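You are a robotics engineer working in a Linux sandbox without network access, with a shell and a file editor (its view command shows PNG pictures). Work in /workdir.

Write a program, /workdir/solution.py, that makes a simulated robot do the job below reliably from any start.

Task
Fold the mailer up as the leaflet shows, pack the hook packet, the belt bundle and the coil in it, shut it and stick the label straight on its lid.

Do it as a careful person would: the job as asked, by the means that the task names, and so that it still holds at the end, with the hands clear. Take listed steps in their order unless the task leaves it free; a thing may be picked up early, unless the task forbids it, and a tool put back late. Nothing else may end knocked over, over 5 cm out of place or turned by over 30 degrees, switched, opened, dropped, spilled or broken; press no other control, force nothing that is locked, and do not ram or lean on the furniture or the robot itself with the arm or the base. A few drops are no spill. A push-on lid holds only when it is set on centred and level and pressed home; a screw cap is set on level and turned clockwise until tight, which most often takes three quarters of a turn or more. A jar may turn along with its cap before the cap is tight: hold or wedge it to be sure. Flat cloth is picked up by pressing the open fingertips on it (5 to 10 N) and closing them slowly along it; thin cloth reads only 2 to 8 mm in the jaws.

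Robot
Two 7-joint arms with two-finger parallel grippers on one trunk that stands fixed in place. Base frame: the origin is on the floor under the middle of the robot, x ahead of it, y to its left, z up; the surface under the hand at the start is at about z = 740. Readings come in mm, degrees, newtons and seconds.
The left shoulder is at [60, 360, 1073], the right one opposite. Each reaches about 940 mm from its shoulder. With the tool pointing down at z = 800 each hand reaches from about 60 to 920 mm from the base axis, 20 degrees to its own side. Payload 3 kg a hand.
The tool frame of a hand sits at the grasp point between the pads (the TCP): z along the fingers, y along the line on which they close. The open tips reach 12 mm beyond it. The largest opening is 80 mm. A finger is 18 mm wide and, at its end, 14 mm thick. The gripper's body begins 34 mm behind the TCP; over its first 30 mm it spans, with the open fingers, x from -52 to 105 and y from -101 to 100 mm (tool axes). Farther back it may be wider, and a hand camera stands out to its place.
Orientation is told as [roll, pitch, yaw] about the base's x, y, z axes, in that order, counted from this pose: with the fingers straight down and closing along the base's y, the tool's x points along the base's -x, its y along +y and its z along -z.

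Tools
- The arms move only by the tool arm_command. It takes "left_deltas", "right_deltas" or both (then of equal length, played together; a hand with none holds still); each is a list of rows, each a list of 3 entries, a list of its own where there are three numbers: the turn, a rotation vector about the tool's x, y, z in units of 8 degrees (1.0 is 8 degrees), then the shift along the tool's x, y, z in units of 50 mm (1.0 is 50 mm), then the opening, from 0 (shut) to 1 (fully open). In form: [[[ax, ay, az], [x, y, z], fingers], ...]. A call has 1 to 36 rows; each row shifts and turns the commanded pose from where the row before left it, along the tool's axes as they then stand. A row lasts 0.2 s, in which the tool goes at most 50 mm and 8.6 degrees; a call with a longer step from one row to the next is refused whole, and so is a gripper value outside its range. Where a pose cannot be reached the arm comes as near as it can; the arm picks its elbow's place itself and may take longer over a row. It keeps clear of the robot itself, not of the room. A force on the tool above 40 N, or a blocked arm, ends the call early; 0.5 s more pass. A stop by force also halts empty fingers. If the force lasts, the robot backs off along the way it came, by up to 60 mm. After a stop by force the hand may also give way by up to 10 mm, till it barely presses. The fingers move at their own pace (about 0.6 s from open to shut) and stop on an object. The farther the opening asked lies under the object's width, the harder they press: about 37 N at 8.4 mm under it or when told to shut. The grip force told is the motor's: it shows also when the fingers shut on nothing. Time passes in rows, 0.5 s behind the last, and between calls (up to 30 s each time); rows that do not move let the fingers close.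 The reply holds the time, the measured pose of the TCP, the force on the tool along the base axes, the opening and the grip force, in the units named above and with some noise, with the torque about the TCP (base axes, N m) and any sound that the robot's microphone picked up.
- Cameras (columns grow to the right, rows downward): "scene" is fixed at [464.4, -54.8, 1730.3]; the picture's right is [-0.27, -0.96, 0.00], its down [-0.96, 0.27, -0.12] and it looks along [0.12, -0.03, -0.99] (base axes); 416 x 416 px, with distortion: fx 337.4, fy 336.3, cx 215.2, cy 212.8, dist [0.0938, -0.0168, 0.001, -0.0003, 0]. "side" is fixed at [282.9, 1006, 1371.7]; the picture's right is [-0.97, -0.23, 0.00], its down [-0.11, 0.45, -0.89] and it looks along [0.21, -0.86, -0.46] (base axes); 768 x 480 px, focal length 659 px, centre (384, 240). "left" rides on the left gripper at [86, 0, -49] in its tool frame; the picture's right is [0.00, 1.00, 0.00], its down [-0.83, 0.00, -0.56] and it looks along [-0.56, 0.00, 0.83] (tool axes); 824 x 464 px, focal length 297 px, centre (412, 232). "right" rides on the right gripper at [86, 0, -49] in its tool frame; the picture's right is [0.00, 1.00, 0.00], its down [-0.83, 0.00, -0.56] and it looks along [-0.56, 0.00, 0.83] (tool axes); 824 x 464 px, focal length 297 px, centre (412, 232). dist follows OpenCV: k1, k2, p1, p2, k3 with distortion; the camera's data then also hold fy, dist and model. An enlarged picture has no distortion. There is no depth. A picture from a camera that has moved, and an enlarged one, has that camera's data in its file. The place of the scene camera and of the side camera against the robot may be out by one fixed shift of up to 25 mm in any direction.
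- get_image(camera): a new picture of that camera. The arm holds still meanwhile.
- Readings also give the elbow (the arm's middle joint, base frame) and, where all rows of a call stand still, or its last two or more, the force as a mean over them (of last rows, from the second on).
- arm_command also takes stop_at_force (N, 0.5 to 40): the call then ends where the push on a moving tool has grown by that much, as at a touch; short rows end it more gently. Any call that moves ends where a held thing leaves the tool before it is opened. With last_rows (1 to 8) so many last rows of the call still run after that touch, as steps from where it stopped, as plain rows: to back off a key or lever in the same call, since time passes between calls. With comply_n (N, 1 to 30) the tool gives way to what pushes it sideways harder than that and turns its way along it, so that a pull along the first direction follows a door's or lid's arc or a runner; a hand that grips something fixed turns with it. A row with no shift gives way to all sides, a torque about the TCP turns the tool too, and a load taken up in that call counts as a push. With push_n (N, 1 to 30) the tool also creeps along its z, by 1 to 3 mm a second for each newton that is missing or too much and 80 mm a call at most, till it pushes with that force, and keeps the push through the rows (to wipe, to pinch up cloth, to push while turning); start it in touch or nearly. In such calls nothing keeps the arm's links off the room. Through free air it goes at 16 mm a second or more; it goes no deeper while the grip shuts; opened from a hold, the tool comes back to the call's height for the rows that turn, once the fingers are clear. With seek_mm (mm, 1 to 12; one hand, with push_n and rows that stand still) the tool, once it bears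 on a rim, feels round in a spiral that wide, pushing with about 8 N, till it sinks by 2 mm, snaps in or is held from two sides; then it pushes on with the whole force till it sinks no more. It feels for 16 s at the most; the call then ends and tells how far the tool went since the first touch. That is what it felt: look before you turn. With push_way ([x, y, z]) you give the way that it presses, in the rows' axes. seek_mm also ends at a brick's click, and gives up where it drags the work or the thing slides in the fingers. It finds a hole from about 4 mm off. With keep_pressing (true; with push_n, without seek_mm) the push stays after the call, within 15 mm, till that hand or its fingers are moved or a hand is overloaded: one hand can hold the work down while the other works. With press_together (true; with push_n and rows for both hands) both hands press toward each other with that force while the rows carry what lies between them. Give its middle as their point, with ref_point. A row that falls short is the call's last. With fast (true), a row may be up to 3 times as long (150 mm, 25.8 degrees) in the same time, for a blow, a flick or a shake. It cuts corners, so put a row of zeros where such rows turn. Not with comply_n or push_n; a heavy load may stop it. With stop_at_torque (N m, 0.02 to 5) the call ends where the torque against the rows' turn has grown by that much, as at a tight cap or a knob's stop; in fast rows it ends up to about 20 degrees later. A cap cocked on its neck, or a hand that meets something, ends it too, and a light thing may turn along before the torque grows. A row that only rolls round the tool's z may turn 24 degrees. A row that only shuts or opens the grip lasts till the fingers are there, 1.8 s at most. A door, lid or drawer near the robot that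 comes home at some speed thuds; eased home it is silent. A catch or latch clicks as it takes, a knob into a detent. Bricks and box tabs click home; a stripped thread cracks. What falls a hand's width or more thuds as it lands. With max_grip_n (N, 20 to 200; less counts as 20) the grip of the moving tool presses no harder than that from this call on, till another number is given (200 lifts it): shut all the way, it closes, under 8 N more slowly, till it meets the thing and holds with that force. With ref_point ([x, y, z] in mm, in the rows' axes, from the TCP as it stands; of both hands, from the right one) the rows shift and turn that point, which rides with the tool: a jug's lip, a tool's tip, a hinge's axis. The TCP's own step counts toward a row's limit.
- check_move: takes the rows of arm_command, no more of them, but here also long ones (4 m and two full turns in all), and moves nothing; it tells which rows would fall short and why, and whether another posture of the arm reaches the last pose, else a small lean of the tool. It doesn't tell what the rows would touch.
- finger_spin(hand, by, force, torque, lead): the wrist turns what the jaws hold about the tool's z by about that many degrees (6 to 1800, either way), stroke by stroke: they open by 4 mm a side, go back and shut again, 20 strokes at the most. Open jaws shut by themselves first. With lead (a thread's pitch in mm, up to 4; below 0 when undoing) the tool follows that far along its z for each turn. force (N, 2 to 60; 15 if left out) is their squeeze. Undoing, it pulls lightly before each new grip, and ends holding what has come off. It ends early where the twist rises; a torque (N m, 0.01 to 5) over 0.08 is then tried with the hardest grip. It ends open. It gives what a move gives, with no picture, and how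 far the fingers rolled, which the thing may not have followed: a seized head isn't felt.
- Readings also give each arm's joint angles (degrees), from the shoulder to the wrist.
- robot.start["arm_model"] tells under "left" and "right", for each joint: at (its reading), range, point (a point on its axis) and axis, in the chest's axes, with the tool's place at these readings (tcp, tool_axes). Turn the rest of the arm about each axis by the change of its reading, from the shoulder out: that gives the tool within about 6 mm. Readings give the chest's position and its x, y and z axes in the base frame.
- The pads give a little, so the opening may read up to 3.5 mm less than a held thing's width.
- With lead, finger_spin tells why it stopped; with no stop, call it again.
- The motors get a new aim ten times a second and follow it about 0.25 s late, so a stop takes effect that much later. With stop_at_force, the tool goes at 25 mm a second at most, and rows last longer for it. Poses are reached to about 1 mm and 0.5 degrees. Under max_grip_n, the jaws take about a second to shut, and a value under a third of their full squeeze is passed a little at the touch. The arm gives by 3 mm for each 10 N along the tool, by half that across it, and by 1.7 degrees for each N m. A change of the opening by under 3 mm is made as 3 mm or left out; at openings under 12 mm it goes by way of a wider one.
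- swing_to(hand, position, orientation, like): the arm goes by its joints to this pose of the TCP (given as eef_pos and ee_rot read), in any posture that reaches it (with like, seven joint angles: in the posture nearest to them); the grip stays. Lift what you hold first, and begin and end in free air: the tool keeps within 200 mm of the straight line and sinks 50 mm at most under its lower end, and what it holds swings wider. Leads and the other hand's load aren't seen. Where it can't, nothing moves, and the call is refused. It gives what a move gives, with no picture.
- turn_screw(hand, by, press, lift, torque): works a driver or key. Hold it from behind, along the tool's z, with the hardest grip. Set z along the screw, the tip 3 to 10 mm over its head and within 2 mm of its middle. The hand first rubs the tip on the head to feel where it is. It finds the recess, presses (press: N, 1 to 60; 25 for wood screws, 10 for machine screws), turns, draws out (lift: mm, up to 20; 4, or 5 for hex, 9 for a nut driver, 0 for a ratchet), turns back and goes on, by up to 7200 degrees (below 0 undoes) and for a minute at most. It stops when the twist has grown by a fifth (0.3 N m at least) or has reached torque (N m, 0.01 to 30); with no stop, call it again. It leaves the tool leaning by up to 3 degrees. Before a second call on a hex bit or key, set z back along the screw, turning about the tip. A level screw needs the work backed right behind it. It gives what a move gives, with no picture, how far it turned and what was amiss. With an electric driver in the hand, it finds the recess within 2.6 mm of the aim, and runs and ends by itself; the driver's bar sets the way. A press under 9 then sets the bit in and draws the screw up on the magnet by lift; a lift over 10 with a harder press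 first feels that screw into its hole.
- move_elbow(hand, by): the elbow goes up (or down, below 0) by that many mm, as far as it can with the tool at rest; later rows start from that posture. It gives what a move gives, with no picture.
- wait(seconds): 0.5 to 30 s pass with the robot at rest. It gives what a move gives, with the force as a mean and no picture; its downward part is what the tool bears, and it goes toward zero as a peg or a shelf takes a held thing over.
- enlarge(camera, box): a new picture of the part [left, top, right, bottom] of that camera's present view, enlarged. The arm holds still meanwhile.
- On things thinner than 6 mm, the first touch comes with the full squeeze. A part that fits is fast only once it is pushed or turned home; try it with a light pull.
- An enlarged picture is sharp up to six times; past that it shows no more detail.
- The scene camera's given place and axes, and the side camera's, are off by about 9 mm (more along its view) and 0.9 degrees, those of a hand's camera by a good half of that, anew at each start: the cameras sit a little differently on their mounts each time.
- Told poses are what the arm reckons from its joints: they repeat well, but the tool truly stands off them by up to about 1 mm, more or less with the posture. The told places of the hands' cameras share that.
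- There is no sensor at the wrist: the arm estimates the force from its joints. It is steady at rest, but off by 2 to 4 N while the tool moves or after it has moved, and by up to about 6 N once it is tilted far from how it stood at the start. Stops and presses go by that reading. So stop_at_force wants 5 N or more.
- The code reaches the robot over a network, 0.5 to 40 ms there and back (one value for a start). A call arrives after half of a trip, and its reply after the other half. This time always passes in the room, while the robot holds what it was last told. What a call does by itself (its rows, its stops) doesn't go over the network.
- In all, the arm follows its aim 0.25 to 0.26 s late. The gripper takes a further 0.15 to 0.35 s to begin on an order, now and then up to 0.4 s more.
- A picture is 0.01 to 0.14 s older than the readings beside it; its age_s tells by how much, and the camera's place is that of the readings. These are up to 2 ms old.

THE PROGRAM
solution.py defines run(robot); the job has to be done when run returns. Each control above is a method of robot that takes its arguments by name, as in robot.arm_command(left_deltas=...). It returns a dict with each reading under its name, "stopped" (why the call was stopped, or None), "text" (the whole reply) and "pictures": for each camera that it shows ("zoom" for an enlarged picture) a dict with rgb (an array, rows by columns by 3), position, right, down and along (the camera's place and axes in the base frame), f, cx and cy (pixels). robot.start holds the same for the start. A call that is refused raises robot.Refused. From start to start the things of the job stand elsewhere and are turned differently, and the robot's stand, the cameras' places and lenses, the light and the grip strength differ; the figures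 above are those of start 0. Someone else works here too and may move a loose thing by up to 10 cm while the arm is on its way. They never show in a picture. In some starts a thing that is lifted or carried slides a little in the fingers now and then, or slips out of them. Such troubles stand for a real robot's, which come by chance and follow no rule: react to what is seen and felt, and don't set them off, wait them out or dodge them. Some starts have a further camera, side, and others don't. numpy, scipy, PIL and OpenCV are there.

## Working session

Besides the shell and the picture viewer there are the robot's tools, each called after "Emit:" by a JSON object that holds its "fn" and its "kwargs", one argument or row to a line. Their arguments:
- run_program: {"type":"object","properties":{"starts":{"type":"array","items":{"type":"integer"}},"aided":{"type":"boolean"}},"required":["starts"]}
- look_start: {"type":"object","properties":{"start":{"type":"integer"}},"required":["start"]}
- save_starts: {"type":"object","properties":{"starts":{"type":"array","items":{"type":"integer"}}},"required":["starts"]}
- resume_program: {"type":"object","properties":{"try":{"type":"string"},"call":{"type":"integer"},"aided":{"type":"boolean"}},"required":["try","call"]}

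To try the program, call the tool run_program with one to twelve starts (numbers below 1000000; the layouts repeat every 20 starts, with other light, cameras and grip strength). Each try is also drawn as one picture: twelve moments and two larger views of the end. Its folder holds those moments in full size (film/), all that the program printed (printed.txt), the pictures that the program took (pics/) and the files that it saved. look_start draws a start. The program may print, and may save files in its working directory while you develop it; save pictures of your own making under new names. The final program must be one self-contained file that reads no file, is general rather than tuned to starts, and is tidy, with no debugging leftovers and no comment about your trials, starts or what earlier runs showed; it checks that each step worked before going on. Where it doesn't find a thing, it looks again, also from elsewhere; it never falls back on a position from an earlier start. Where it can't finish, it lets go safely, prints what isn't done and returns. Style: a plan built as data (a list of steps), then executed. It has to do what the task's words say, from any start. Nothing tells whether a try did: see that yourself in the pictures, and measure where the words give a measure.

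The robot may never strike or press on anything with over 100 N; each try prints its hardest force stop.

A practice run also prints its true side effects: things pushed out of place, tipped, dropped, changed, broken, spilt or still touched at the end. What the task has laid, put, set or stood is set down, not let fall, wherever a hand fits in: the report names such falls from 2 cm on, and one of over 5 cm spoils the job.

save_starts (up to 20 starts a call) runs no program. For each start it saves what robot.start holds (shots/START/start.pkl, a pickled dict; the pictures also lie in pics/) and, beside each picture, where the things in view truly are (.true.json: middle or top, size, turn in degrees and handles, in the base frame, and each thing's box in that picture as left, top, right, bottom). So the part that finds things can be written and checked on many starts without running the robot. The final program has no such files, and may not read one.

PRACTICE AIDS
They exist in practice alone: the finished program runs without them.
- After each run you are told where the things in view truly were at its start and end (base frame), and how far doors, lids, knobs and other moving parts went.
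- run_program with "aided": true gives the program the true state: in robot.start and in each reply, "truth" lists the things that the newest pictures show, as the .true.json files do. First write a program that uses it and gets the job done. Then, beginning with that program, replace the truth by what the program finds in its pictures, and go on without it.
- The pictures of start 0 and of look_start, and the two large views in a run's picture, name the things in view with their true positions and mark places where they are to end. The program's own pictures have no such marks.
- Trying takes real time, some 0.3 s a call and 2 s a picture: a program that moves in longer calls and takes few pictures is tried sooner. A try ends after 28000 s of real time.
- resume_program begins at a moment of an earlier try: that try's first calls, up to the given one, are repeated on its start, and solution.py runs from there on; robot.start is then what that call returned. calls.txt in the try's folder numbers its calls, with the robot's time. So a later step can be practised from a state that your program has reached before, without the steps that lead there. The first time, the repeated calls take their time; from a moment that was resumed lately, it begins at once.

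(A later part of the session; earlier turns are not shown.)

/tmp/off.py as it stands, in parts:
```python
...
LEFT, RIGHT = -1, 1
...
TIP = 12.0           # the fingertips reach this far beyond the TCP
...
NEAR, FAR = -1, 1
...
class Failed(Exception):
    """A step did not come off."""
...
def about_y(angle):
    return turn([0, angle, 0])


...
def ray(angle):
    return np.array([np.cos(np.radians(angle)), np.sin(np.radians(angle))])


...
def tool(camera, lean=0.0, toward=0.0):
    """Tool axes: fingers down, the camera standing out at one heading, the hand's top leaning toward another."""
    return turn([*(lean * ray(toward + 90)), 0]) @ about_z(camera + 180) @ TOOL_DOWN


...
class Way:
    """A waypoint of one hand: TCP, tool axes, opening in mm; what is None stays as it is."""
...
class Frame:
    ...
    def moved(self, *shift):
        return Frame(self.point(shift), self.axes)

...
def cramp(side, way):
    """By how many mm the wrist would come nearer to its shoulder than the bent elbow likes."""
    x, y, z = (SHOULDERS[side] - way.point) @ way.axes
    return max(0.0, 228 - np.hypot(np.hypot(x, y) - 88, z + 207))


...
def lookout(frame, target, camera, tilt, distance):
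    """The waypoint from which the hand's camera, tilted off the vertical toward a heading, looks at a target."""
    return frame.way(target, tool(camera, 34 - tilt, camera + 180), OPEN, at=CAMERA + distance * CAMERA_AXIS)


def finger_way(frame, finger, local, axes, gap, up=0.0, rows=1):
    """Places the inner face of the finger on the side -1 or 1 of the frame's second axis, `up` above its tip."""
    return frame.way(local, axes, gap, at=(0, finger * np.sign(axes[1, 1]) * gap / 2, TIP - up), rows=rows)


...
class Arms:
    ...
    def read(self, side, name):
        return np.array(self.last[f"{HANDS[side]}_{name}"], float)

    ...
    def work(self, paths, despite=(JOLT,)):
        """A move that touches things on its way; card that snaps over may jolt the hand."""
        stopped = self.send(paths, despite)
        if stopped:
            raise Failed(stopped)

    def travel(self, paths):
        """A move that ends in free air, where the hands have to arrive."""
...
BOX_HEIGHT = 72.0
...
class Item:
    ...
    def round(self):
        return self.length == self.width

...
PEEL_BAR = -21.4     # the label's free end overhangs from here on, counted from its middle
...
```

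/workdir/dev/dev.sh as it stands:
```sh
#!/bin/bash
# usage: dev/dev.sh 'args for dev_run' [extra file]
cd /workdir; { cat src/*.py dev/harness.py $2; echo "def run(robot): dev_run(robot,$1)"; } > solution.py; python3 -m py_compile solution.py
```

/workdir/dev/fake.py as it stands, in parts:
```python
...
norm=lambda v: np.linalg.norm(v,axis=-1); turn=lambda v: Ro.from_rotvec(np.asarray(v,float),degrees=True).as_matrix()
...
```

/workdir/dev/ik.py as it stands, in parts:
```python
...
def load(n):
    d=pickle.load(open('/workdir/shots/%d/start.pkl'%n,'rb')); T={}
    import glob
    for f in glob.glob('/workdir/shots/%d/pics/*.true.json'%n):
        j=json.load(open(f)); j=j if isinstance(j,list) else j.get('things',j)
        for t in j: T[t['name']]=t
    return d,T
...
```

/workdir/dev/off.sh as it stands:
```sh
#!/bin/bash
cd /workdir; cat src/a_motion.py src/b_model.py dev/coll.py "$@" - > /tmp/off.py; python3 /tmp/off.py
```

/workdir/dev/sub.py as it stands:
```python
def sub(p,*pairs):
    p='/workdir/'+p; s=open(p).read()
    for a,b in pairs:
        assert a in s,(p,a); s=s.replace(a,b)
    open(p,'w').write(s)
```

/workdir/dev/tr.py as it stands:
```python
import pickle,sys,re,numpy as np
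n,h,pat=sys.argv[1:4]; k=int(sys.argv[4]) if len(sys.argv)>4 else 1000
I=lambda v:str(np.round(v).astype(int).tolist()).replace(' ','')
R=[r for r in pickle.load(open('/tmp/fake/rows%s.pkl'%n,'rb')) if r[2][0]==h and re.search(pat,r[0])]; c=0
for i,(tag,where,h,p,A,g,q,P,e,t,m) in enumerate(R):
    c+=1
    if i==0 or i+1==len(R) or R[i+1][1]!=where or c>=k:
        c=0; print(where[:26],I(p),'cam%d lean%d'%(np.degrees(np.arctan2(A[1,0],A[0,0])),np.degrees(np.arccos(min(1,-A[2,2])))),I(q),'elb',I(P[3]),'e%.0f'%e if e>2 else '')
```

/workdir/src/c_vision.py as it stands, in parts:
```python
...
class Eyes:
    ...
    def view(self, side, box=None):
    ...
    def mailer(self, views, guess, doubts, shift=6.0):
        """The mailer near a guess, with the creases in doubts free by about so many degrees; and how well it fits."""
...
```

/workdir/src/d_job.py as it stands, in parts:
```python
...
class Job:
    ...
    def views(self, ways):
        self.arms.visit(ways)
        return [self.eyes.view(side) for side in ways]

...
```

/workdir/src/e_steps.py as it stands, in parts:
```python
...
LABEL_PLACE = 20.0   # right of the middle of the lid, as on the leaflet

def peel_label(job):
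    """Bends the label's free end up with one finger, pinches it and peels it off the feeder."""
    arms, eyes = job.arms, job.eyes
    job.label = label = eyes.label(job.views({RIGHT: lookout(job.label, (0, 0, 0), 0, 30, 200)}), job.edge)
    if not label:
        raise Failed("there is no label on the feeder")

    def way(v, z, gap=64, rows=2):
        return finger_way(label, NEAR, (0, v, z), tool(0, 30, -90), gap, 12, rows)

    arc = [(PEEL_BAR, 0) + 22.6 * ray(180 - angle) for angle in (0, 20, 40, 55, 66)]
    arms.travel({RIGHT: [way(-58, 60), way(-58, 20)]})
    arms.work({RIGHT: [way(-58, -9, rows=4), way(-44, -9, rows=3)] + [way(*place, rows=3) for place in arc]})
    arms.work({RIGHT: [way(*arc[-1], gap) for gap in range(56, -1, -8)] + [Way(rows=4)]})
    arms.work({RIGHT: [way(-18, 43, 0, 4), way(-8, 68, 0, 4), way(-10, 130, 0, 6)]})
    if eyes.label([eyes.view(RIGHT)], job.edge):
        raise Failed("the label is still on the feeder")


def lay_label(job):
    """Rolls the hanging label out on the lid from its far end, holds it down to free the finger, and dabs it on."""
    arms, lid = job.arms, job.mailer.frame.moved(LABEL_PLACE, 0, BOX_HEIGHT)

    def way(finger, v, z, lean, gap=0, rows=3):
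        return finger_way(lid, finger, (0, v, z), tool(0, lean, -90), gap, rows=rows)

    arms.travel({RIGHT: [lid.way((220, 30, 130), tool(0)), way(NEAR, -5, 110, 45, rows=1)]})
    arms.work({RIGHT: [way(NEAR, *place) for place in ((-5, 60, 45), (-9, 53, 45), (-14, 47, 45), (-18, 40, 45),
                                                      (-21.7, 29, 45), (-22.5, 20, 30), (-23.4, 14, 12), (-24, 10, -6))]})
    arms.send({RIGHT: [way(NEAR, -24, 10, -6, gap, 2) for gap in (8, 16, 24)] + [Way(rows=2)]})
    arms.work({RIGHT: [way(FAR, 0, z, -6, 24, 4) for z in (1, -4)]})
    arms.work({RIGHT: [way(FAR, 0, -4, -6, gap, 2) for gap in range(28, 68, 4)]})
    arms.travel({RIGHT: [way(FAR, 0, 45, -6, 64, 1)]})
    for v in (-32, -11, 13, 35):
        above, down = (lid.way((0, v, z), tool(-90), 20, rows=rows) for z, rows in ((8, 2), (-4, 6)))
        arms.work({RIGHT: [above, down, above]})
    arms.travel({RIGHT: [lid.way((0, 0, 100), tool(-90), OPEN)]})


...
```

View /workdir/dev/t.png

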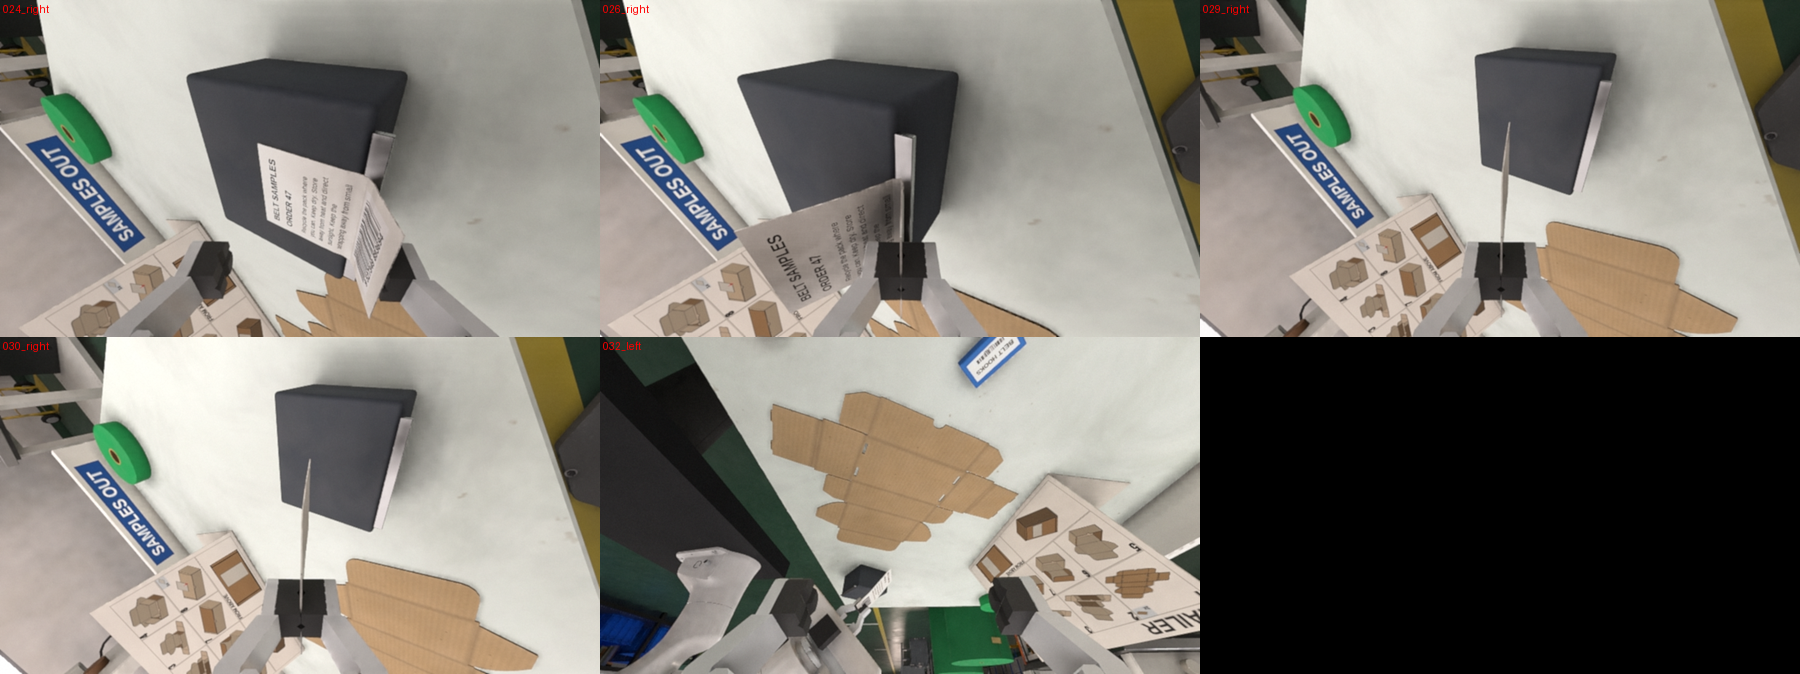

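```bash
cd /workdir && python3 - <<'E'
import sys; sys.path.insert(0,'dev')
from sub import sub
s=open('src/e_steps.py').read()
a=s.index('def peel_label'); b=s.index('    arms.travel({RIGHT: [lid.way((220')
s=s[:a]+'''def label_way(frame, roll, finger, v, z, lean, gap, up=0.0, rows=3):
    """The right hand on the label's middle line, rolled about the line on which its fingers close."""
    way = finger_way(frame, finger, (0, v, z), tool(0, lean, -90), gap, up, rows)
    return replace(way, axes=way.axes @ about_y(roll))


def peel_label(job):
    """Bends the label's free end up with one finger, pinches it and peels it off; gives the hand's roll."""
    arms, eyes = job.arms, job.eyes
    label = eyes.label(job.views({RIGHT: lookout(job.label, (0, 0, 0), 0, 30, 200)}), job.edge)
    if not label:
        raise Failed("there is no label on the feeder")
    arc = [(PEEL_BAR, 0) + 22.6 * ray(180 - angle) for angle in (0, 20, 40, 55, 66)]
    roll = min((0, 15, 25, 35, 45), key=lambda roll: cramp(RIGHT, label_way(label, roll, NEAR, -58, 30, 28, 64, TIP)))

    def way(v, z, gap=64, rows=3):
        return label_way(label, roll, NEAR, v, z, 28, gap, TIP, rows)

    arms.work({RIGHT: [way(-45, 60, rows=1), way(-58, 30, rows=1), Way(rows=2)]})
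    arms.work({RIGHT: [way(-58, -9, rows=5), way(-44, -9)] + [way(*place) for place in arc]})
    arms.work({RIGHT: [way(*arc[-1], gap, 2) for gap in range(56, -1, -8)] + [Way(rows=4)]})
    arms.work({RIGHT: [way(-18, 43, 0, 4), way(0, 68, 0, 4), way(30, 120, 0, 6)]})
    left_behind = eyes.label([eyes.view(RIGHT)], job.edge)
    if left_behind and norm(left_behind.origin - label.origin) < 25:
        raise Failed("the label is still on the feeder")
    return roll


def lay_label(job, roll):
    """Rolls the hanging label out on the lid from its far end, holds it down to free the finger, and dabs it on."""
    arms, lid = job.arms, job.mailer.frame.moved(LABEL_PLACE, 0, BOX_HEIGHT)

    def way(finger, v, z, lean, gap=0, rows=3):
        return label_way(lid, roll, finger, v, z, lean, gap, rows=rows)

'''+s[b:]
open('src/e_steps.py','w').write(s)
sub('src/e_steps.py',("""    peel_label(job)
    lay_label(job)
""","""    lay_label(job, peel_label(job))
"""),("""    arms.travel({RIGHT: [lid.way((220, 30, 130), tool(0)), way(NEAR, -5, 110, 45, rows=1)]})
""","""    arms.travel({RIGHT: [label_way(lid.moved(220, 0, 0), roll, NEAR, 50, 130, 0, 0), way(NEAR, -5, 110, 45, rows=1)]})
"""))
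E
dev/dev.sh '' && python3 dev/fake.py 8 && python3 dev/tr.py 8 r label 100 && dev/off.sh <<'E'
import pickle
rows=pickle.load(open('/tmp/fake/rows8.pkl','rb'))
L=[r for r in rows if 'label' in r[0] and r[2]=='left'][-1]; print('left at',L[3].round(), L[7][[3,5]].round())
print(min(norm(r[7][5]-L[7][5]) for r in rows if 'lay_label' in r[1]), min(norm(r[7][5]-L[3]) for r in rows if 'lay_label' in r[1]))
E
```

```text
1
ok to step 16
8 robot time 752 spot (np.int64(460), -10)
views:871/peel_label [494,-250,1040] cam-91 lean13 [-85,71,109,138,-56,77,-34] elb [164,-641,1202] 
views:871/peel_label [386,-516,934] cam-114 lean3 [-129,74,103,155,-74,84,-39] elb [-65,-643,1177] 
peel_label:1518/stick_labe [366,-488,860] cam-139 lean51 [-98,44,90,164,-98,93,14] elb [110,-588,1301] 
peel_label:1519/stick_labe [391,-499,851] cam-139 lean51 [-93,43,84,159,-100,91,13] elb [129,-587,1297] 
peel_label:1520/stick_labe [365,-488,836] cam-139 lean51 [-92,43,83,163,-101,92,17] elb [133,-588,1295] 
peel_label:1521/stick_labe [420,-512,935] cam-139 lean51 [-106,45,103,156,-93,94,1] elb [78,-585,1309] 
lay_label:1535/stick_label [447,-30,931] cam-125 lean60 [0,43,67,118,-78,109,29] elb [300,-286,1282] 
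lay_label:1536/stick_label [437,-30,834] cam-84 lean45 [-3,63,66,102,-63,108,-5] elb [360,-299,1187] 
lay_label:1538/stick_label [449,-30,833] cam-84 lean45 [-2,63,65,100,-64,108,-7] elb [361,-297,1184] 
lay_label:1539/stick_label [449,-30,821] cam-84 lean45 [-2,64,64,100,-64,108,-6] elb [363,-295,1178] 
lay_label:1540/stick_label [429,-30,824] cam-84 lean45 [-3,64,65,103,-63,107,-4] elb [362,-299,1182] 
lay_label:1541/stick_label [429,-30,873] cam-84 lean45 [-5,60,69,104,-60,110,-5] elb [353,-306,1207] 
lay_label:1544/stick_label [495,-30,832] cam179 lean0 [-31,57,70,122,-69,58,79] elb [341,-437,1221] 
lay_label:1545/stick_label [460,-30,924] cam179 lean0 [-40,50,85,128,-59,63,79] elb [304,-457,1268] 
views:871/stick_label [460,-16,931] cam-90 lean18 [-25,57,84,115,-63,91,-6] elb [340,-399,1237] 
views:871/look [500,-235,1047] cam-90 lean13 [-80,77,109,135,-59,82,-32] elb [190,-643,1172] 
left at [ 500.  215. 1047.] [[  39.  196. 1354.]
 [ 417.  237. 1254.]]
245.80381797960848 164.9499747412095
```

```bash
cd /workdir; wc -l src/*.py
```

```text
  336 src/a_motion.py
  170 src/b_model.py
  309 src/c_vision.py
  336 src/d_job.py
  402 src/e_steps.py
   73 src/f_plan.py
 1626 total
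```

```bash
cd /workdir; cat src/a_motion.py src/b_model.py
```

```text
"""Folds a die-cut mailer, packs three things in it, shuts it and labels it."""
import re
from contextlib import suppress
from dataclasses import dataclass, field, replace
from functools import partial
from itertools import groupby, product
from typing import Callable

import cv2
import numpy as np
from scipy.optimize import least_squares
from scipy.spatial.transform import Rotation

LEFT, RIGHT = -1, 1
HANDS = {LEFT: "left", RIGHT: "right"}
UP = np.array([0.0, 0.0, 1.0])
TIP = 12.0           # the fingertips reach this far beyond the TCP
OPEN = 80.0          # largest opening
NEAR, FAR = -1, 1
CAMERA, CAMERA_AXIS = np.array([86.0, 0.0, -49.0]), np.array([-0.56, 0.0, 0.83])
TOOL_DOWN = np.diag([-1.0, 1.0, -1.0])
CAMERA_MIDDLE = {LEFT: 125.0, RIGHT: 235.0}   # middle of the wrist's range, as the heading of the hand's camera
ELBOW_UP = (10, -12, 0, 136, 15, 54, -45)     # joint angles of either arm as it looks at the work place
ELBOW_OUT = (-65, 65, 85, 135, -50, 88, -45)
ELBOW_IN = (70, 55, -80, 135, 45, 85, -45)
SHOULDERS = {side: np.array([60.0, -360.0 * side, 1073.0]) for side in HANDS}
BENCH = 740.3
JOLT, SNAP = "passed its limit", "left the tool"   # from the reasons for which a call is stopped


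class Failed(Exception):
    """A step did not come off."""


# ---------------------------------------------------------------- geometry

def turn(vector):
    """The rotation matrix of a rotation vector in degrees."""
    return Rotation.from_rotvec(np.asarray(vector, float), degrees=True).as_matrix()


def turn_of(matrix):
    return Rotation.from_matrix(matrix).as_rotvec(degrees=True)


def about_x(angle):
    return turn([angle, 0, 0])


def about_y(angle):
    return turn([0, angle, 0])


def about_z(angle):
    return turn([0, 0, angle])


def ray(angle):
    return np.array([np.cos(np.radians(angle)), np.sin(np.radians(angle))])


def heading(vector):
    return np.degrees(np.arctan2(vector[1], vector[0]))


def wrap(angle, period=360.0):
    return (angle + period / 2) % period - period / 2


def norm(vector):
    return np.linalg.norm(vector, axis=-1)


def tool(camera, lean=0.0, toward=0.0):
    """Tool axes: fingers down, the camera standing out at one heading, the hand's top leaning toward another."""
    return turn([*(lean * ray(toward + 90)), 0]) @ about_z(camera + 180) @ TOOL_DOWN


def split_tool(axes, side):
    """Tool axes as [lean about x, lean about y, camera heading], the heading within that wrist's range."""
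    normal = np.cross(UP, -axes[:, 2])
    lean = normal / max(norm(normal), 1e-9) * np.degrees(np.arctan2(norm(normal), -axes[2, 2]))
    camera = heading((turn(lean).T @ axes)[:, 0])
    return np.array([*lean[:2], CAMERA_MIDDLE[side] + wrap(camera - CAMERA_MIDDLE[side])])


def join_tool(parts):
    return turn([*parts[:2], 0]) @ tool(parts[2])


@dataclass
class Way:
    """A waypoint of one hand: TCP, tool axes, opening in mm; what is None stays as it is."""
    point: np.ndarray = None
    axes: np.ndarray = None
    gap: float = None
    rows: int = 1

    def back(self, distance):
        """This waypoint drawn back along the fingers."""
        return replace(self, point=self.point - distance * self.axes[:, 2])


@dataclass
class Frame:
    """A place with axes of its own."""
    origin: np.ndarray
    axes: np.ndarray

    @property
    def yaw(self):
        return heading(self.axes[:, 0])

    def point(self, local):
        return np.asarray(local, float) @ self.axes.T + self.origin

    def local(self, point):
        return (np.asarray(point, float) - self.origin) @ self.axes

    def moved(self, *shift):
        return Frame(self.point(shift), self.axes)

    def turned(self, rotation, pivot):
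        """This frame after a rotation about a point, both told in its own axes."""
        return Frame(self.point(np.subtract(pivot, rotation @ pivot)), self.axes @ rotation)

    def way(self, local, axes, gap=None, at=(0, 0, TIP), rows=1):
        """The waypoint that brings the tool's point `at` to a place in this frame."""
        axes = self.axes @ axes
        return Way(self.point(local) - axes @ np.asarray(at, float), axes, gap, rows)

    def carrying(self, way, goal, rows=1):
        """Where a waypoint that rides with this frame comes when the frame moves to a goal."""
        return goal.way(self.local(way.point), self.axes.T @ way.axes, at=(0, 0, 0), rows=rows)


def level(x, y, yaw, height=0.0):
    """A level frame on or above the bench."""
    return Frame(np.array([x, y, BENCH + height]), about_z(yaw))


def cramp(side, way):
    """By how many mm the wrist would come nearer to its shoulder than the bent elbow likes."""
    x, y, z = (SHOULDERS[side] - way.point) @ way.axes
    return max(0.0, 228 - np.hypot(np.hypot(x, y) - 88, z + 207))


def uncramped(side, way):
    """The waypoint with the hand's top leaning away from the shoulder as far as the arm needs."""
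    if way.point is None or way.axes is None:
        return way
    outward = ray(heading(way.point - SHOULDERS[side]) + 90)
    ways = (replace(way, axes=turn([*(lean * outward), 0]) @ way.axes) for lean in range(40))
    return next((leaning for leaning in ways if not cramp(side, leaning)), way)


def lookout(frame, target, camera, tilt, distance):
    """The waypoint from which the hand's camera, tilted off the vertical toward a heading, looks at a target."""
    return frame.way(target, tool(camera, 34 - tilt, camera + 180), OPEN, at=CAMERA + distance * CAMERA_AXIS)


def finger_way(frame, finger, local, axes, gap, up=0.0, rows=1):
    """Places the inner face of the finger on the side -1 or 1 of the frame's second axis, `up` above its tip."""
    return frame.way(local, axes, gap, at=(0, finger * np.sign(axes[1, 1]) * gap / 2, TIP - up), rows=rows)


# ---------------------------------------------------------------- arms

def eased(length, top, gentle):
    """Shares of a stretch for its rows: short steps at both ends, none over `top`."""
    count = 1
    while True:
        rank = np.minimum(np.arange(count) + 1.4, np.arange(count)[::-1] + 1.0)
        steps = np.minimum(top, gentle * rank ** 1.2)
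        if steps.sum() >= length:
            return np.cumsum(steps) / steps.sum()
        count += 1


class Arms:
    """Moves the hands through waypoints given in the base frame."""

    def __init__(self, robot):
        self.robot = robot
        self.last = dict(robot.start)
        self.aim = {side: self.pose(side) for side in HANDS}
        self.gap = {side: min(OPEN, self.width(side)) for side in HANDS}
        self.clicks = 0

    def note(self, reply):
        self.last.update(reply)
        self.clicks += sum(line.count("click") for line in reply["text"].splitlines() if line.startswith("heard"))
        return reply

    def read(self, side, name):
        return np.array(self.last[f"{HANDS[side]}_{name}"], float)

    def pose(self, side):
        axes = Rotation.from_euler("xyz", self.read(side, "ee_rot"), degrees=True).as_matrix()
        return self.read(side, "eef_pos"), axes @ TOOL_DOWN

    def tip(self, side):
        point, axes = self.pose(side)
        return point + TIP * axes[:, 2]

    def width(self, side):
        return float(self.read(side, "width"))

    def miss(self, side):
        """How far the hand stands from its aim, in mm; a degree counts as a millimetre."""
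        (point, axes), (aim, aim_axes) = self.pose(side), self.aim[side]
        return max(norm(point - aim), norm(turn_of(axes.T @ aim_axes)))

    def poses(self, paths):
        """The (TCP, axes, opening) of each row for each hand; the hands reach their n-th waypoints together."""
        now = {side: (*self.aim[side], self.gap[side]) for side in paths}
        rows = {side: [] for side in paths}
        for index in range(max(map(len, paths.values()))):
            legs, length, least = {}, 0.0, 1
            for side, path in paths.items():
                way = path[index] if index < len(path) else Way()
                point, axes, gap = now[side]
                now[side] = tuple(old if new is None else new
                                  for old, new in zip(now[side], (way.point, way.axes, way.gap)))
                parts = split_tool(axes, side)
                change = split_tool(now[side][1], side) - parts
                legs[side] = (point, now[side][0] - point, parts, change)
                length = max(length, norm(legs[side][1]), 5.6 * np.hypot(norm(change[:2]), change[2]))
                least = max(least, way.rows)
            shares = eased(length, 40.0, 12.0)
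            if len(shares) < least:
                shares = np.arange(1, least + 1) / least
            for side, (point, shift, parts, change) in legs.items():
                rows[side] += [(point + k * shift, join_tool(parts + k * change), now[side][2]) for k in shares]
        return rows

    def play(self, rows, **options):
        """Sends rows of poses in one call; gives the reason if it was stopped."""
        for side, poses in rows.items():
            options[f"{HANDS[side]}_deltas"] = deltas = []
            for point, axes, gap in poses:
                before, before_axes = self.aim[side]
                deltas.append([(turn_of(before_axes.T @ axes) / 8).tolist(),
                               (before_axes.T @ (point - before) / 50).tolist(), float(np.clip(gap / OPEN, 0, 1))])
                self.aim[side], self.gap[side] = (point, axes), gap
        stopped = self.note(self.robot.arm_command(**options))["stopped"]
        if stopped:
            self.aim = {side: self.pose(side) for side in HANDS}
        return stopped

    def send(self, paths, despite=(), **options):
        """Plays the paths, going on twice at most after stops of the given kinds; gives the reason if it ends early."""
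        rows, resumed = self.poses(paths), 0
        while count := max(map(len, rows.values())):
            resting = {side: [(*self.aim[side], self.gap[side])] * count for side in HANDS}
            stopped = self.play({side: poses[:36] for side, poses in rows.items()}, **options)
            if not stopped:
                rows = {side: poses[36:] for side, poses in rows.items()}
            elif resumed < 2 and any(kind in stopped for kind in despite):
                rows, done, resumed = {**resting, **rows}, int(re.search(r"row (\d+)", stopped)[1]), resumed + 1
                rejoin = self.poses({side: [Way(*poses[done - 1], rows=4)] for side, poses in rows.items()})
                rows = {side: rejoin[side] + poses[done:] for side, poses in rows.items()}
            else:
                return stopped
        return None

    def work(self, paths, despite=(JOLT,)):
        """A move that touches things on its way; card that snaps over may jolt the hand."""
        stopped = self.send(paths, despite)
        if stopped:
            raise Failed(stopped)

    def travel(self, paths):
        """A move that ends in free air, where the hands have to arrive."""
        self.work({side: [uncramped(side, way) for way in path] for side, path in paths.items()}, despite=())
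        goals = {side: Way(*self.aim[side]) for side in paths}
        for attempt in range(3):
            late = [side for side in paths if self.miss(side) > 1.8]
            if not late:
                return
            if attempt:
                self.aim.update({side: self.pose(side) for side in late})
            self.work({side: [goals[side], Way()] for side in late}, despite=())
        if any(self.miss(side) > 4 for side in paths):
            raise Failed("a hand did not get where it was sent")

    def swing(self, side, posture):
        """Goes to the hand's aim by the joints, in the posture nearest to the given one."""
        point, axes = self.aim[side]
        angles = Rotation.from_matrix(axes @ TOOL_DOWN).as_euler("xyz", degrees=True)
        with suppress(self.robot.Refused):
            self.note(self.robot.swing_to(hand=HANDS[side], position=point.tolist(),
                                          orientation=angles.tolist(), like=list(posture)))

    def visit(self, ways):
        """Goes to waypoints high over the bench; an arm that has wound itself up swings there anew."""
        ways = {side: uncramped(side, way) for side, way in ways.items()}
        self.send({side: [way, Way()] for side, way in ways.items()})
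        for side, way in ways.items():
            if norm(self.pose(side)[0] - way.point) > 15:
                self.aim[side] = (way.point, way.axes)
                self.swing(side, ELBOW_UP)
                self.aim[side] = self.pose(side)

    def bear_down(self, side, give=5.5):
        """Lowers a hand until its arm gives by so many mm, at about 3 N each; returns the pose in which it rests."""
        for _ in range(4):
            point = self.aim[side][0]
            missing = give - (self.pose(side)[0] - point)[2]
            if missing < 1:
                break
            self.work({side: [Way(point - missing * UP, rows=4)]})
        return Way(self.aim[side][0] + give * UP, self.aim[side][1])

    def take(self, side, way):
        """Comes in along the fingers and shuts them on card."""
        self.travel({side: [way.back(80), way]})
        self.work({side: [Way(gap=20, rows=3), Way(gap=0, rows=5)]})
        self.check_grip(side)

    def check_grip(self, side):
        if self.width(side) < 1.2:
            raise Failed("there is no card in the fingers")

    def leave(self, side, gap=30, distance=70):
        """Opens the fingers and draws them back."""
        self.work({side: [Way(gap=gap, rows=4)]})
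        self.travel({side: [Way(*self.aim[side]).back(distance)]})

    def wait(self, seconds):
        self.note(self.robot.wait(seconds=seconds))

    def picture(self, camera, box=None):
        if box is None:
            return self.note(self.robot.get_image(camera=camera))["pictures"][camera]
        return self.note(self.robot.enlarge(camera=camera, box=[int(v) for v in box]))["pictures"]["zoom"]


# ---------------------------------------------------------------- the mailer

CARD = 3.0
BOX_HEIGHT = 72.0


def both_halves(points):
    """The outline that is made of these points and their mirror images across the middle line."""
    return points + [(-u, v) for u, v in points[::-1]]


def panels():
    """Each panel of the flat blank as (parent, heading away from its crease, the crease's distance, outline).

    The mailer's frame has its origin under the middle of the base, u to the right and v toward the lid."""
    corner = [(67 + 20 * np.cos(a), 271 + 20 * np.sin(a)) for a in np.radians([0, 22, 45, 68, 90])]
    notch = [(11 * np.cos(a), -122 + 11 * np.sin(a)) for a in np.radians([0, 35, 70])]
    ear = [(100, 58), (149.5, 58), (149.5, 105), (125, 119), (100, 121)]
    table = {
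        "base": (None, 0, 0, both_halves([(103, -54), (103, 54)])),
        "front": ("base", -90, 54, both_halves([(100, -54), (100, -122)] + notch)),
        "back": ("base", 90, 54, both_halves([(100, 54), (100, 123)])),
        "lid": ("back", 90, 123, both_halves([(92, 123), (92, 228)])),
        "flap": ("lid", 90, 228, both_halves([(87, 228)] + corner)),
    }
    for side in HANDS:
        for name, parent, reach, outline in [
            ("wing", "lid", 92, [(92, 125.5), (113, 132), (135, 150), (151, 170.5), (151, 200.5), (92, 221.5)]),
            ("front ear", "front", 100, [(u, -v) for u, v in ear]),
            ("back ear", "back", 100, ear),
            ("outer", "base", 103, [(103, -55.5), (172, -55.5), (172, 55.5), (103, 55.5)]),
            ("top", ("outer", side), 172, [(172, -51), (179, -51), (179, 51), (172, 51)]),
            ("inner", ("top", side), 179, [(179, -51), (246.5, -48.5), (246.5, 48.5), (179, 51)]),
        ]:
            table[name, side] = (parent, 90 - 90 * side, reach, [(side * u, v) for u, v in outline])
    return table


PANELS = panels()


def folded(panel, folds):
    """Rotation and shift that take a panel's points from the flat blank to where these folds put them."""
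    parent, outward, reach, _ = PANELS[panel]
    if parent is None:
        return np.eye(3), np.zeros(3)
    rotation, shift = folded(parent, folds)
    crease = np.array([*(reach * ray(outward)), CARD / 2])
    own = turn([*(folds.get(panel, 0.0) * ray(outward - 90)), 0])
    return rotation @ own, rotation @ (crease - own @ crease) + shift


def panel_point(panel, flat, folds):
    """Where a point (u, v, height over the middle of the card) of a panel lies in the mailer's frame."""
    rotation, shift = folded(panel, folds)
    return (np.asarray(flat, float) + [0, 0, CARD / 2]) @ rotation.T + shift


def edgewise(inward, camera):
    """Tool axes that lie in a panel's plane, with the fingers and the camera at these headings."""
    x, z = np.array([*ray(camera), 0]), np.array([*ray(inward), 0])
    return np.column_stack([x, np.cross(z, x), z])


@dataclass(frozen=True)
class Pinch:
    """A hold on a panel: the fingertips' place and the headings of fingers and camera, all as in the flat blank."""
    panel: object
    spot: tuple
    inward: float
    camera: float

    def way(self, frame, folds, gap=0, rows=1):
        axes = folded(self.panel, folds)[0] @ edgewise(self.inward, self.camera)
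        return frame.way(panel_point(self.panel, [*self.spot, 0], folds), axes, gap, rows=rows)


@dataclass
class Mailer:
    """Where the mailer lies and how far each crease is folded, in degrees."""
    frame: Frame
    folds: dict = field(default_factory=dict)

    def angle(self, crease):
        return self.folds.get(crease, 0.0)

    def slab(self, panel):
        """The frame in which a panel has the coordinates that it had in the flat blank."""
        rotation, shift = folded(panel, self.folds)
        return Frame(self.frame.point(shift), self.frame.axes @ rotation)

    def slabs(self):
        return [self.slab(panel) for panel in PANELS]


def along_outline(outline, step):
    """Points spread along a closed outline, and its direction at each."""
    points, directions = [], []
    for start, end in zip(outline, np.roll(outline, -1, axis=0)):
        count = max(1, round(norm(end - start) / step))
        points += [start + (end - start) * (index + 0.5) / count for index in range(count)]
        directions += [(end - start) / norm(end - start)] * count
    return np.array(points), np.array(directions)


class Body:
    """Convex slabs of one thickness, with points along the rims of both faces of each."""

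    def __init__(self, outlines, thickness, step, dark_edges=False):
        self.thickness, self.dark_edges = thickness, dark_edges
        self.corners, rims, tangents, owners = [], [], [], []
        for index, outline in enumerate(outlines):
            outline = np.array(outline, float)
            points, directions = along_outline(outline, step)
            self.corners.append(np.array([(u, v, z) for z in (0, thickness) for u, v in outline]))
            for z in {0, thickness}:
                rims.append(np.insert(points, 2, z, axis=1))
                tangents.append(np.insert(directions, 2, 0, axis=1))
                owners += [index] * len(points)
        self.rim, self.tangent, self.owner = np.vstack(rims), np.vstack(tangents), np.array(owners)

    def rim_points(self, slabs, ahead=0.0):
        axes, origins = np.array([slab.axes for slab in slabs]), np.array([slab.origin for slab in slabs])
        return np.einsum("nij,nj->ni", axes[self.owner], self.rim + ahead * self.tangent) + origins[self.owner]


def rectangle(half_u, half_v):
    return both_halves([(half_u, -half_v), (half_u, half_v)])


def circle(radius):
    return [radius * ray(angle) for angle in range(0, 360, 12)]


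@dataclass(frozen=True)
class Item:
    """A thing to pack: its colour as shares of red, green and blue, its size, and its place across the mailer."""
    name: str
    colour: tuple
    length: float
    width: float
    place: float

    @property
    def round(self):
        return self.length == self.width

    @property
    def grip(self):
        """The height of the fingertips over the item's foot."""
        return 4.0 if self.round else 7.0

    @property
    def body(self):
        outline = circle(self.width / 2) if self.round else rectangle(self.length / 2, self.width / 2)
        return Body([outline], ITEM_HEIGHT, 3.0)


ITEM_HEIGHT = 16.0
ITEMS = [Item("belt bundle", (0.19, 0.50, 0.31), 54.0, 54.0, 46.5),
         Item("coil", (0.59, 0.30, 0.11), 52.0, 52.0, -46.5),
         Item("hook packet", (0.18, 0.31, 0.51), 70.0, 40.0, 0.0)]
CARD_COLOUR = (0.41, 0.333, 0.257)
BLANK = Body([outline for *_, outline in PANELS.values()], CARD, 6.0, dark_edges=True)
LABEL = Body([rectangle(30, 45)], 0.0, 3.0)
LABEL_HEIGHT = 75.0  # of the label on its feeder
PEEL_BAR = -21.4     # the label's free end overhangs from here on, counted from its middle
FEEDER = np.array(both_halves([(30, -45), (60, -21), (60, 97)]), float)   # with the label, in the label's frame
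```

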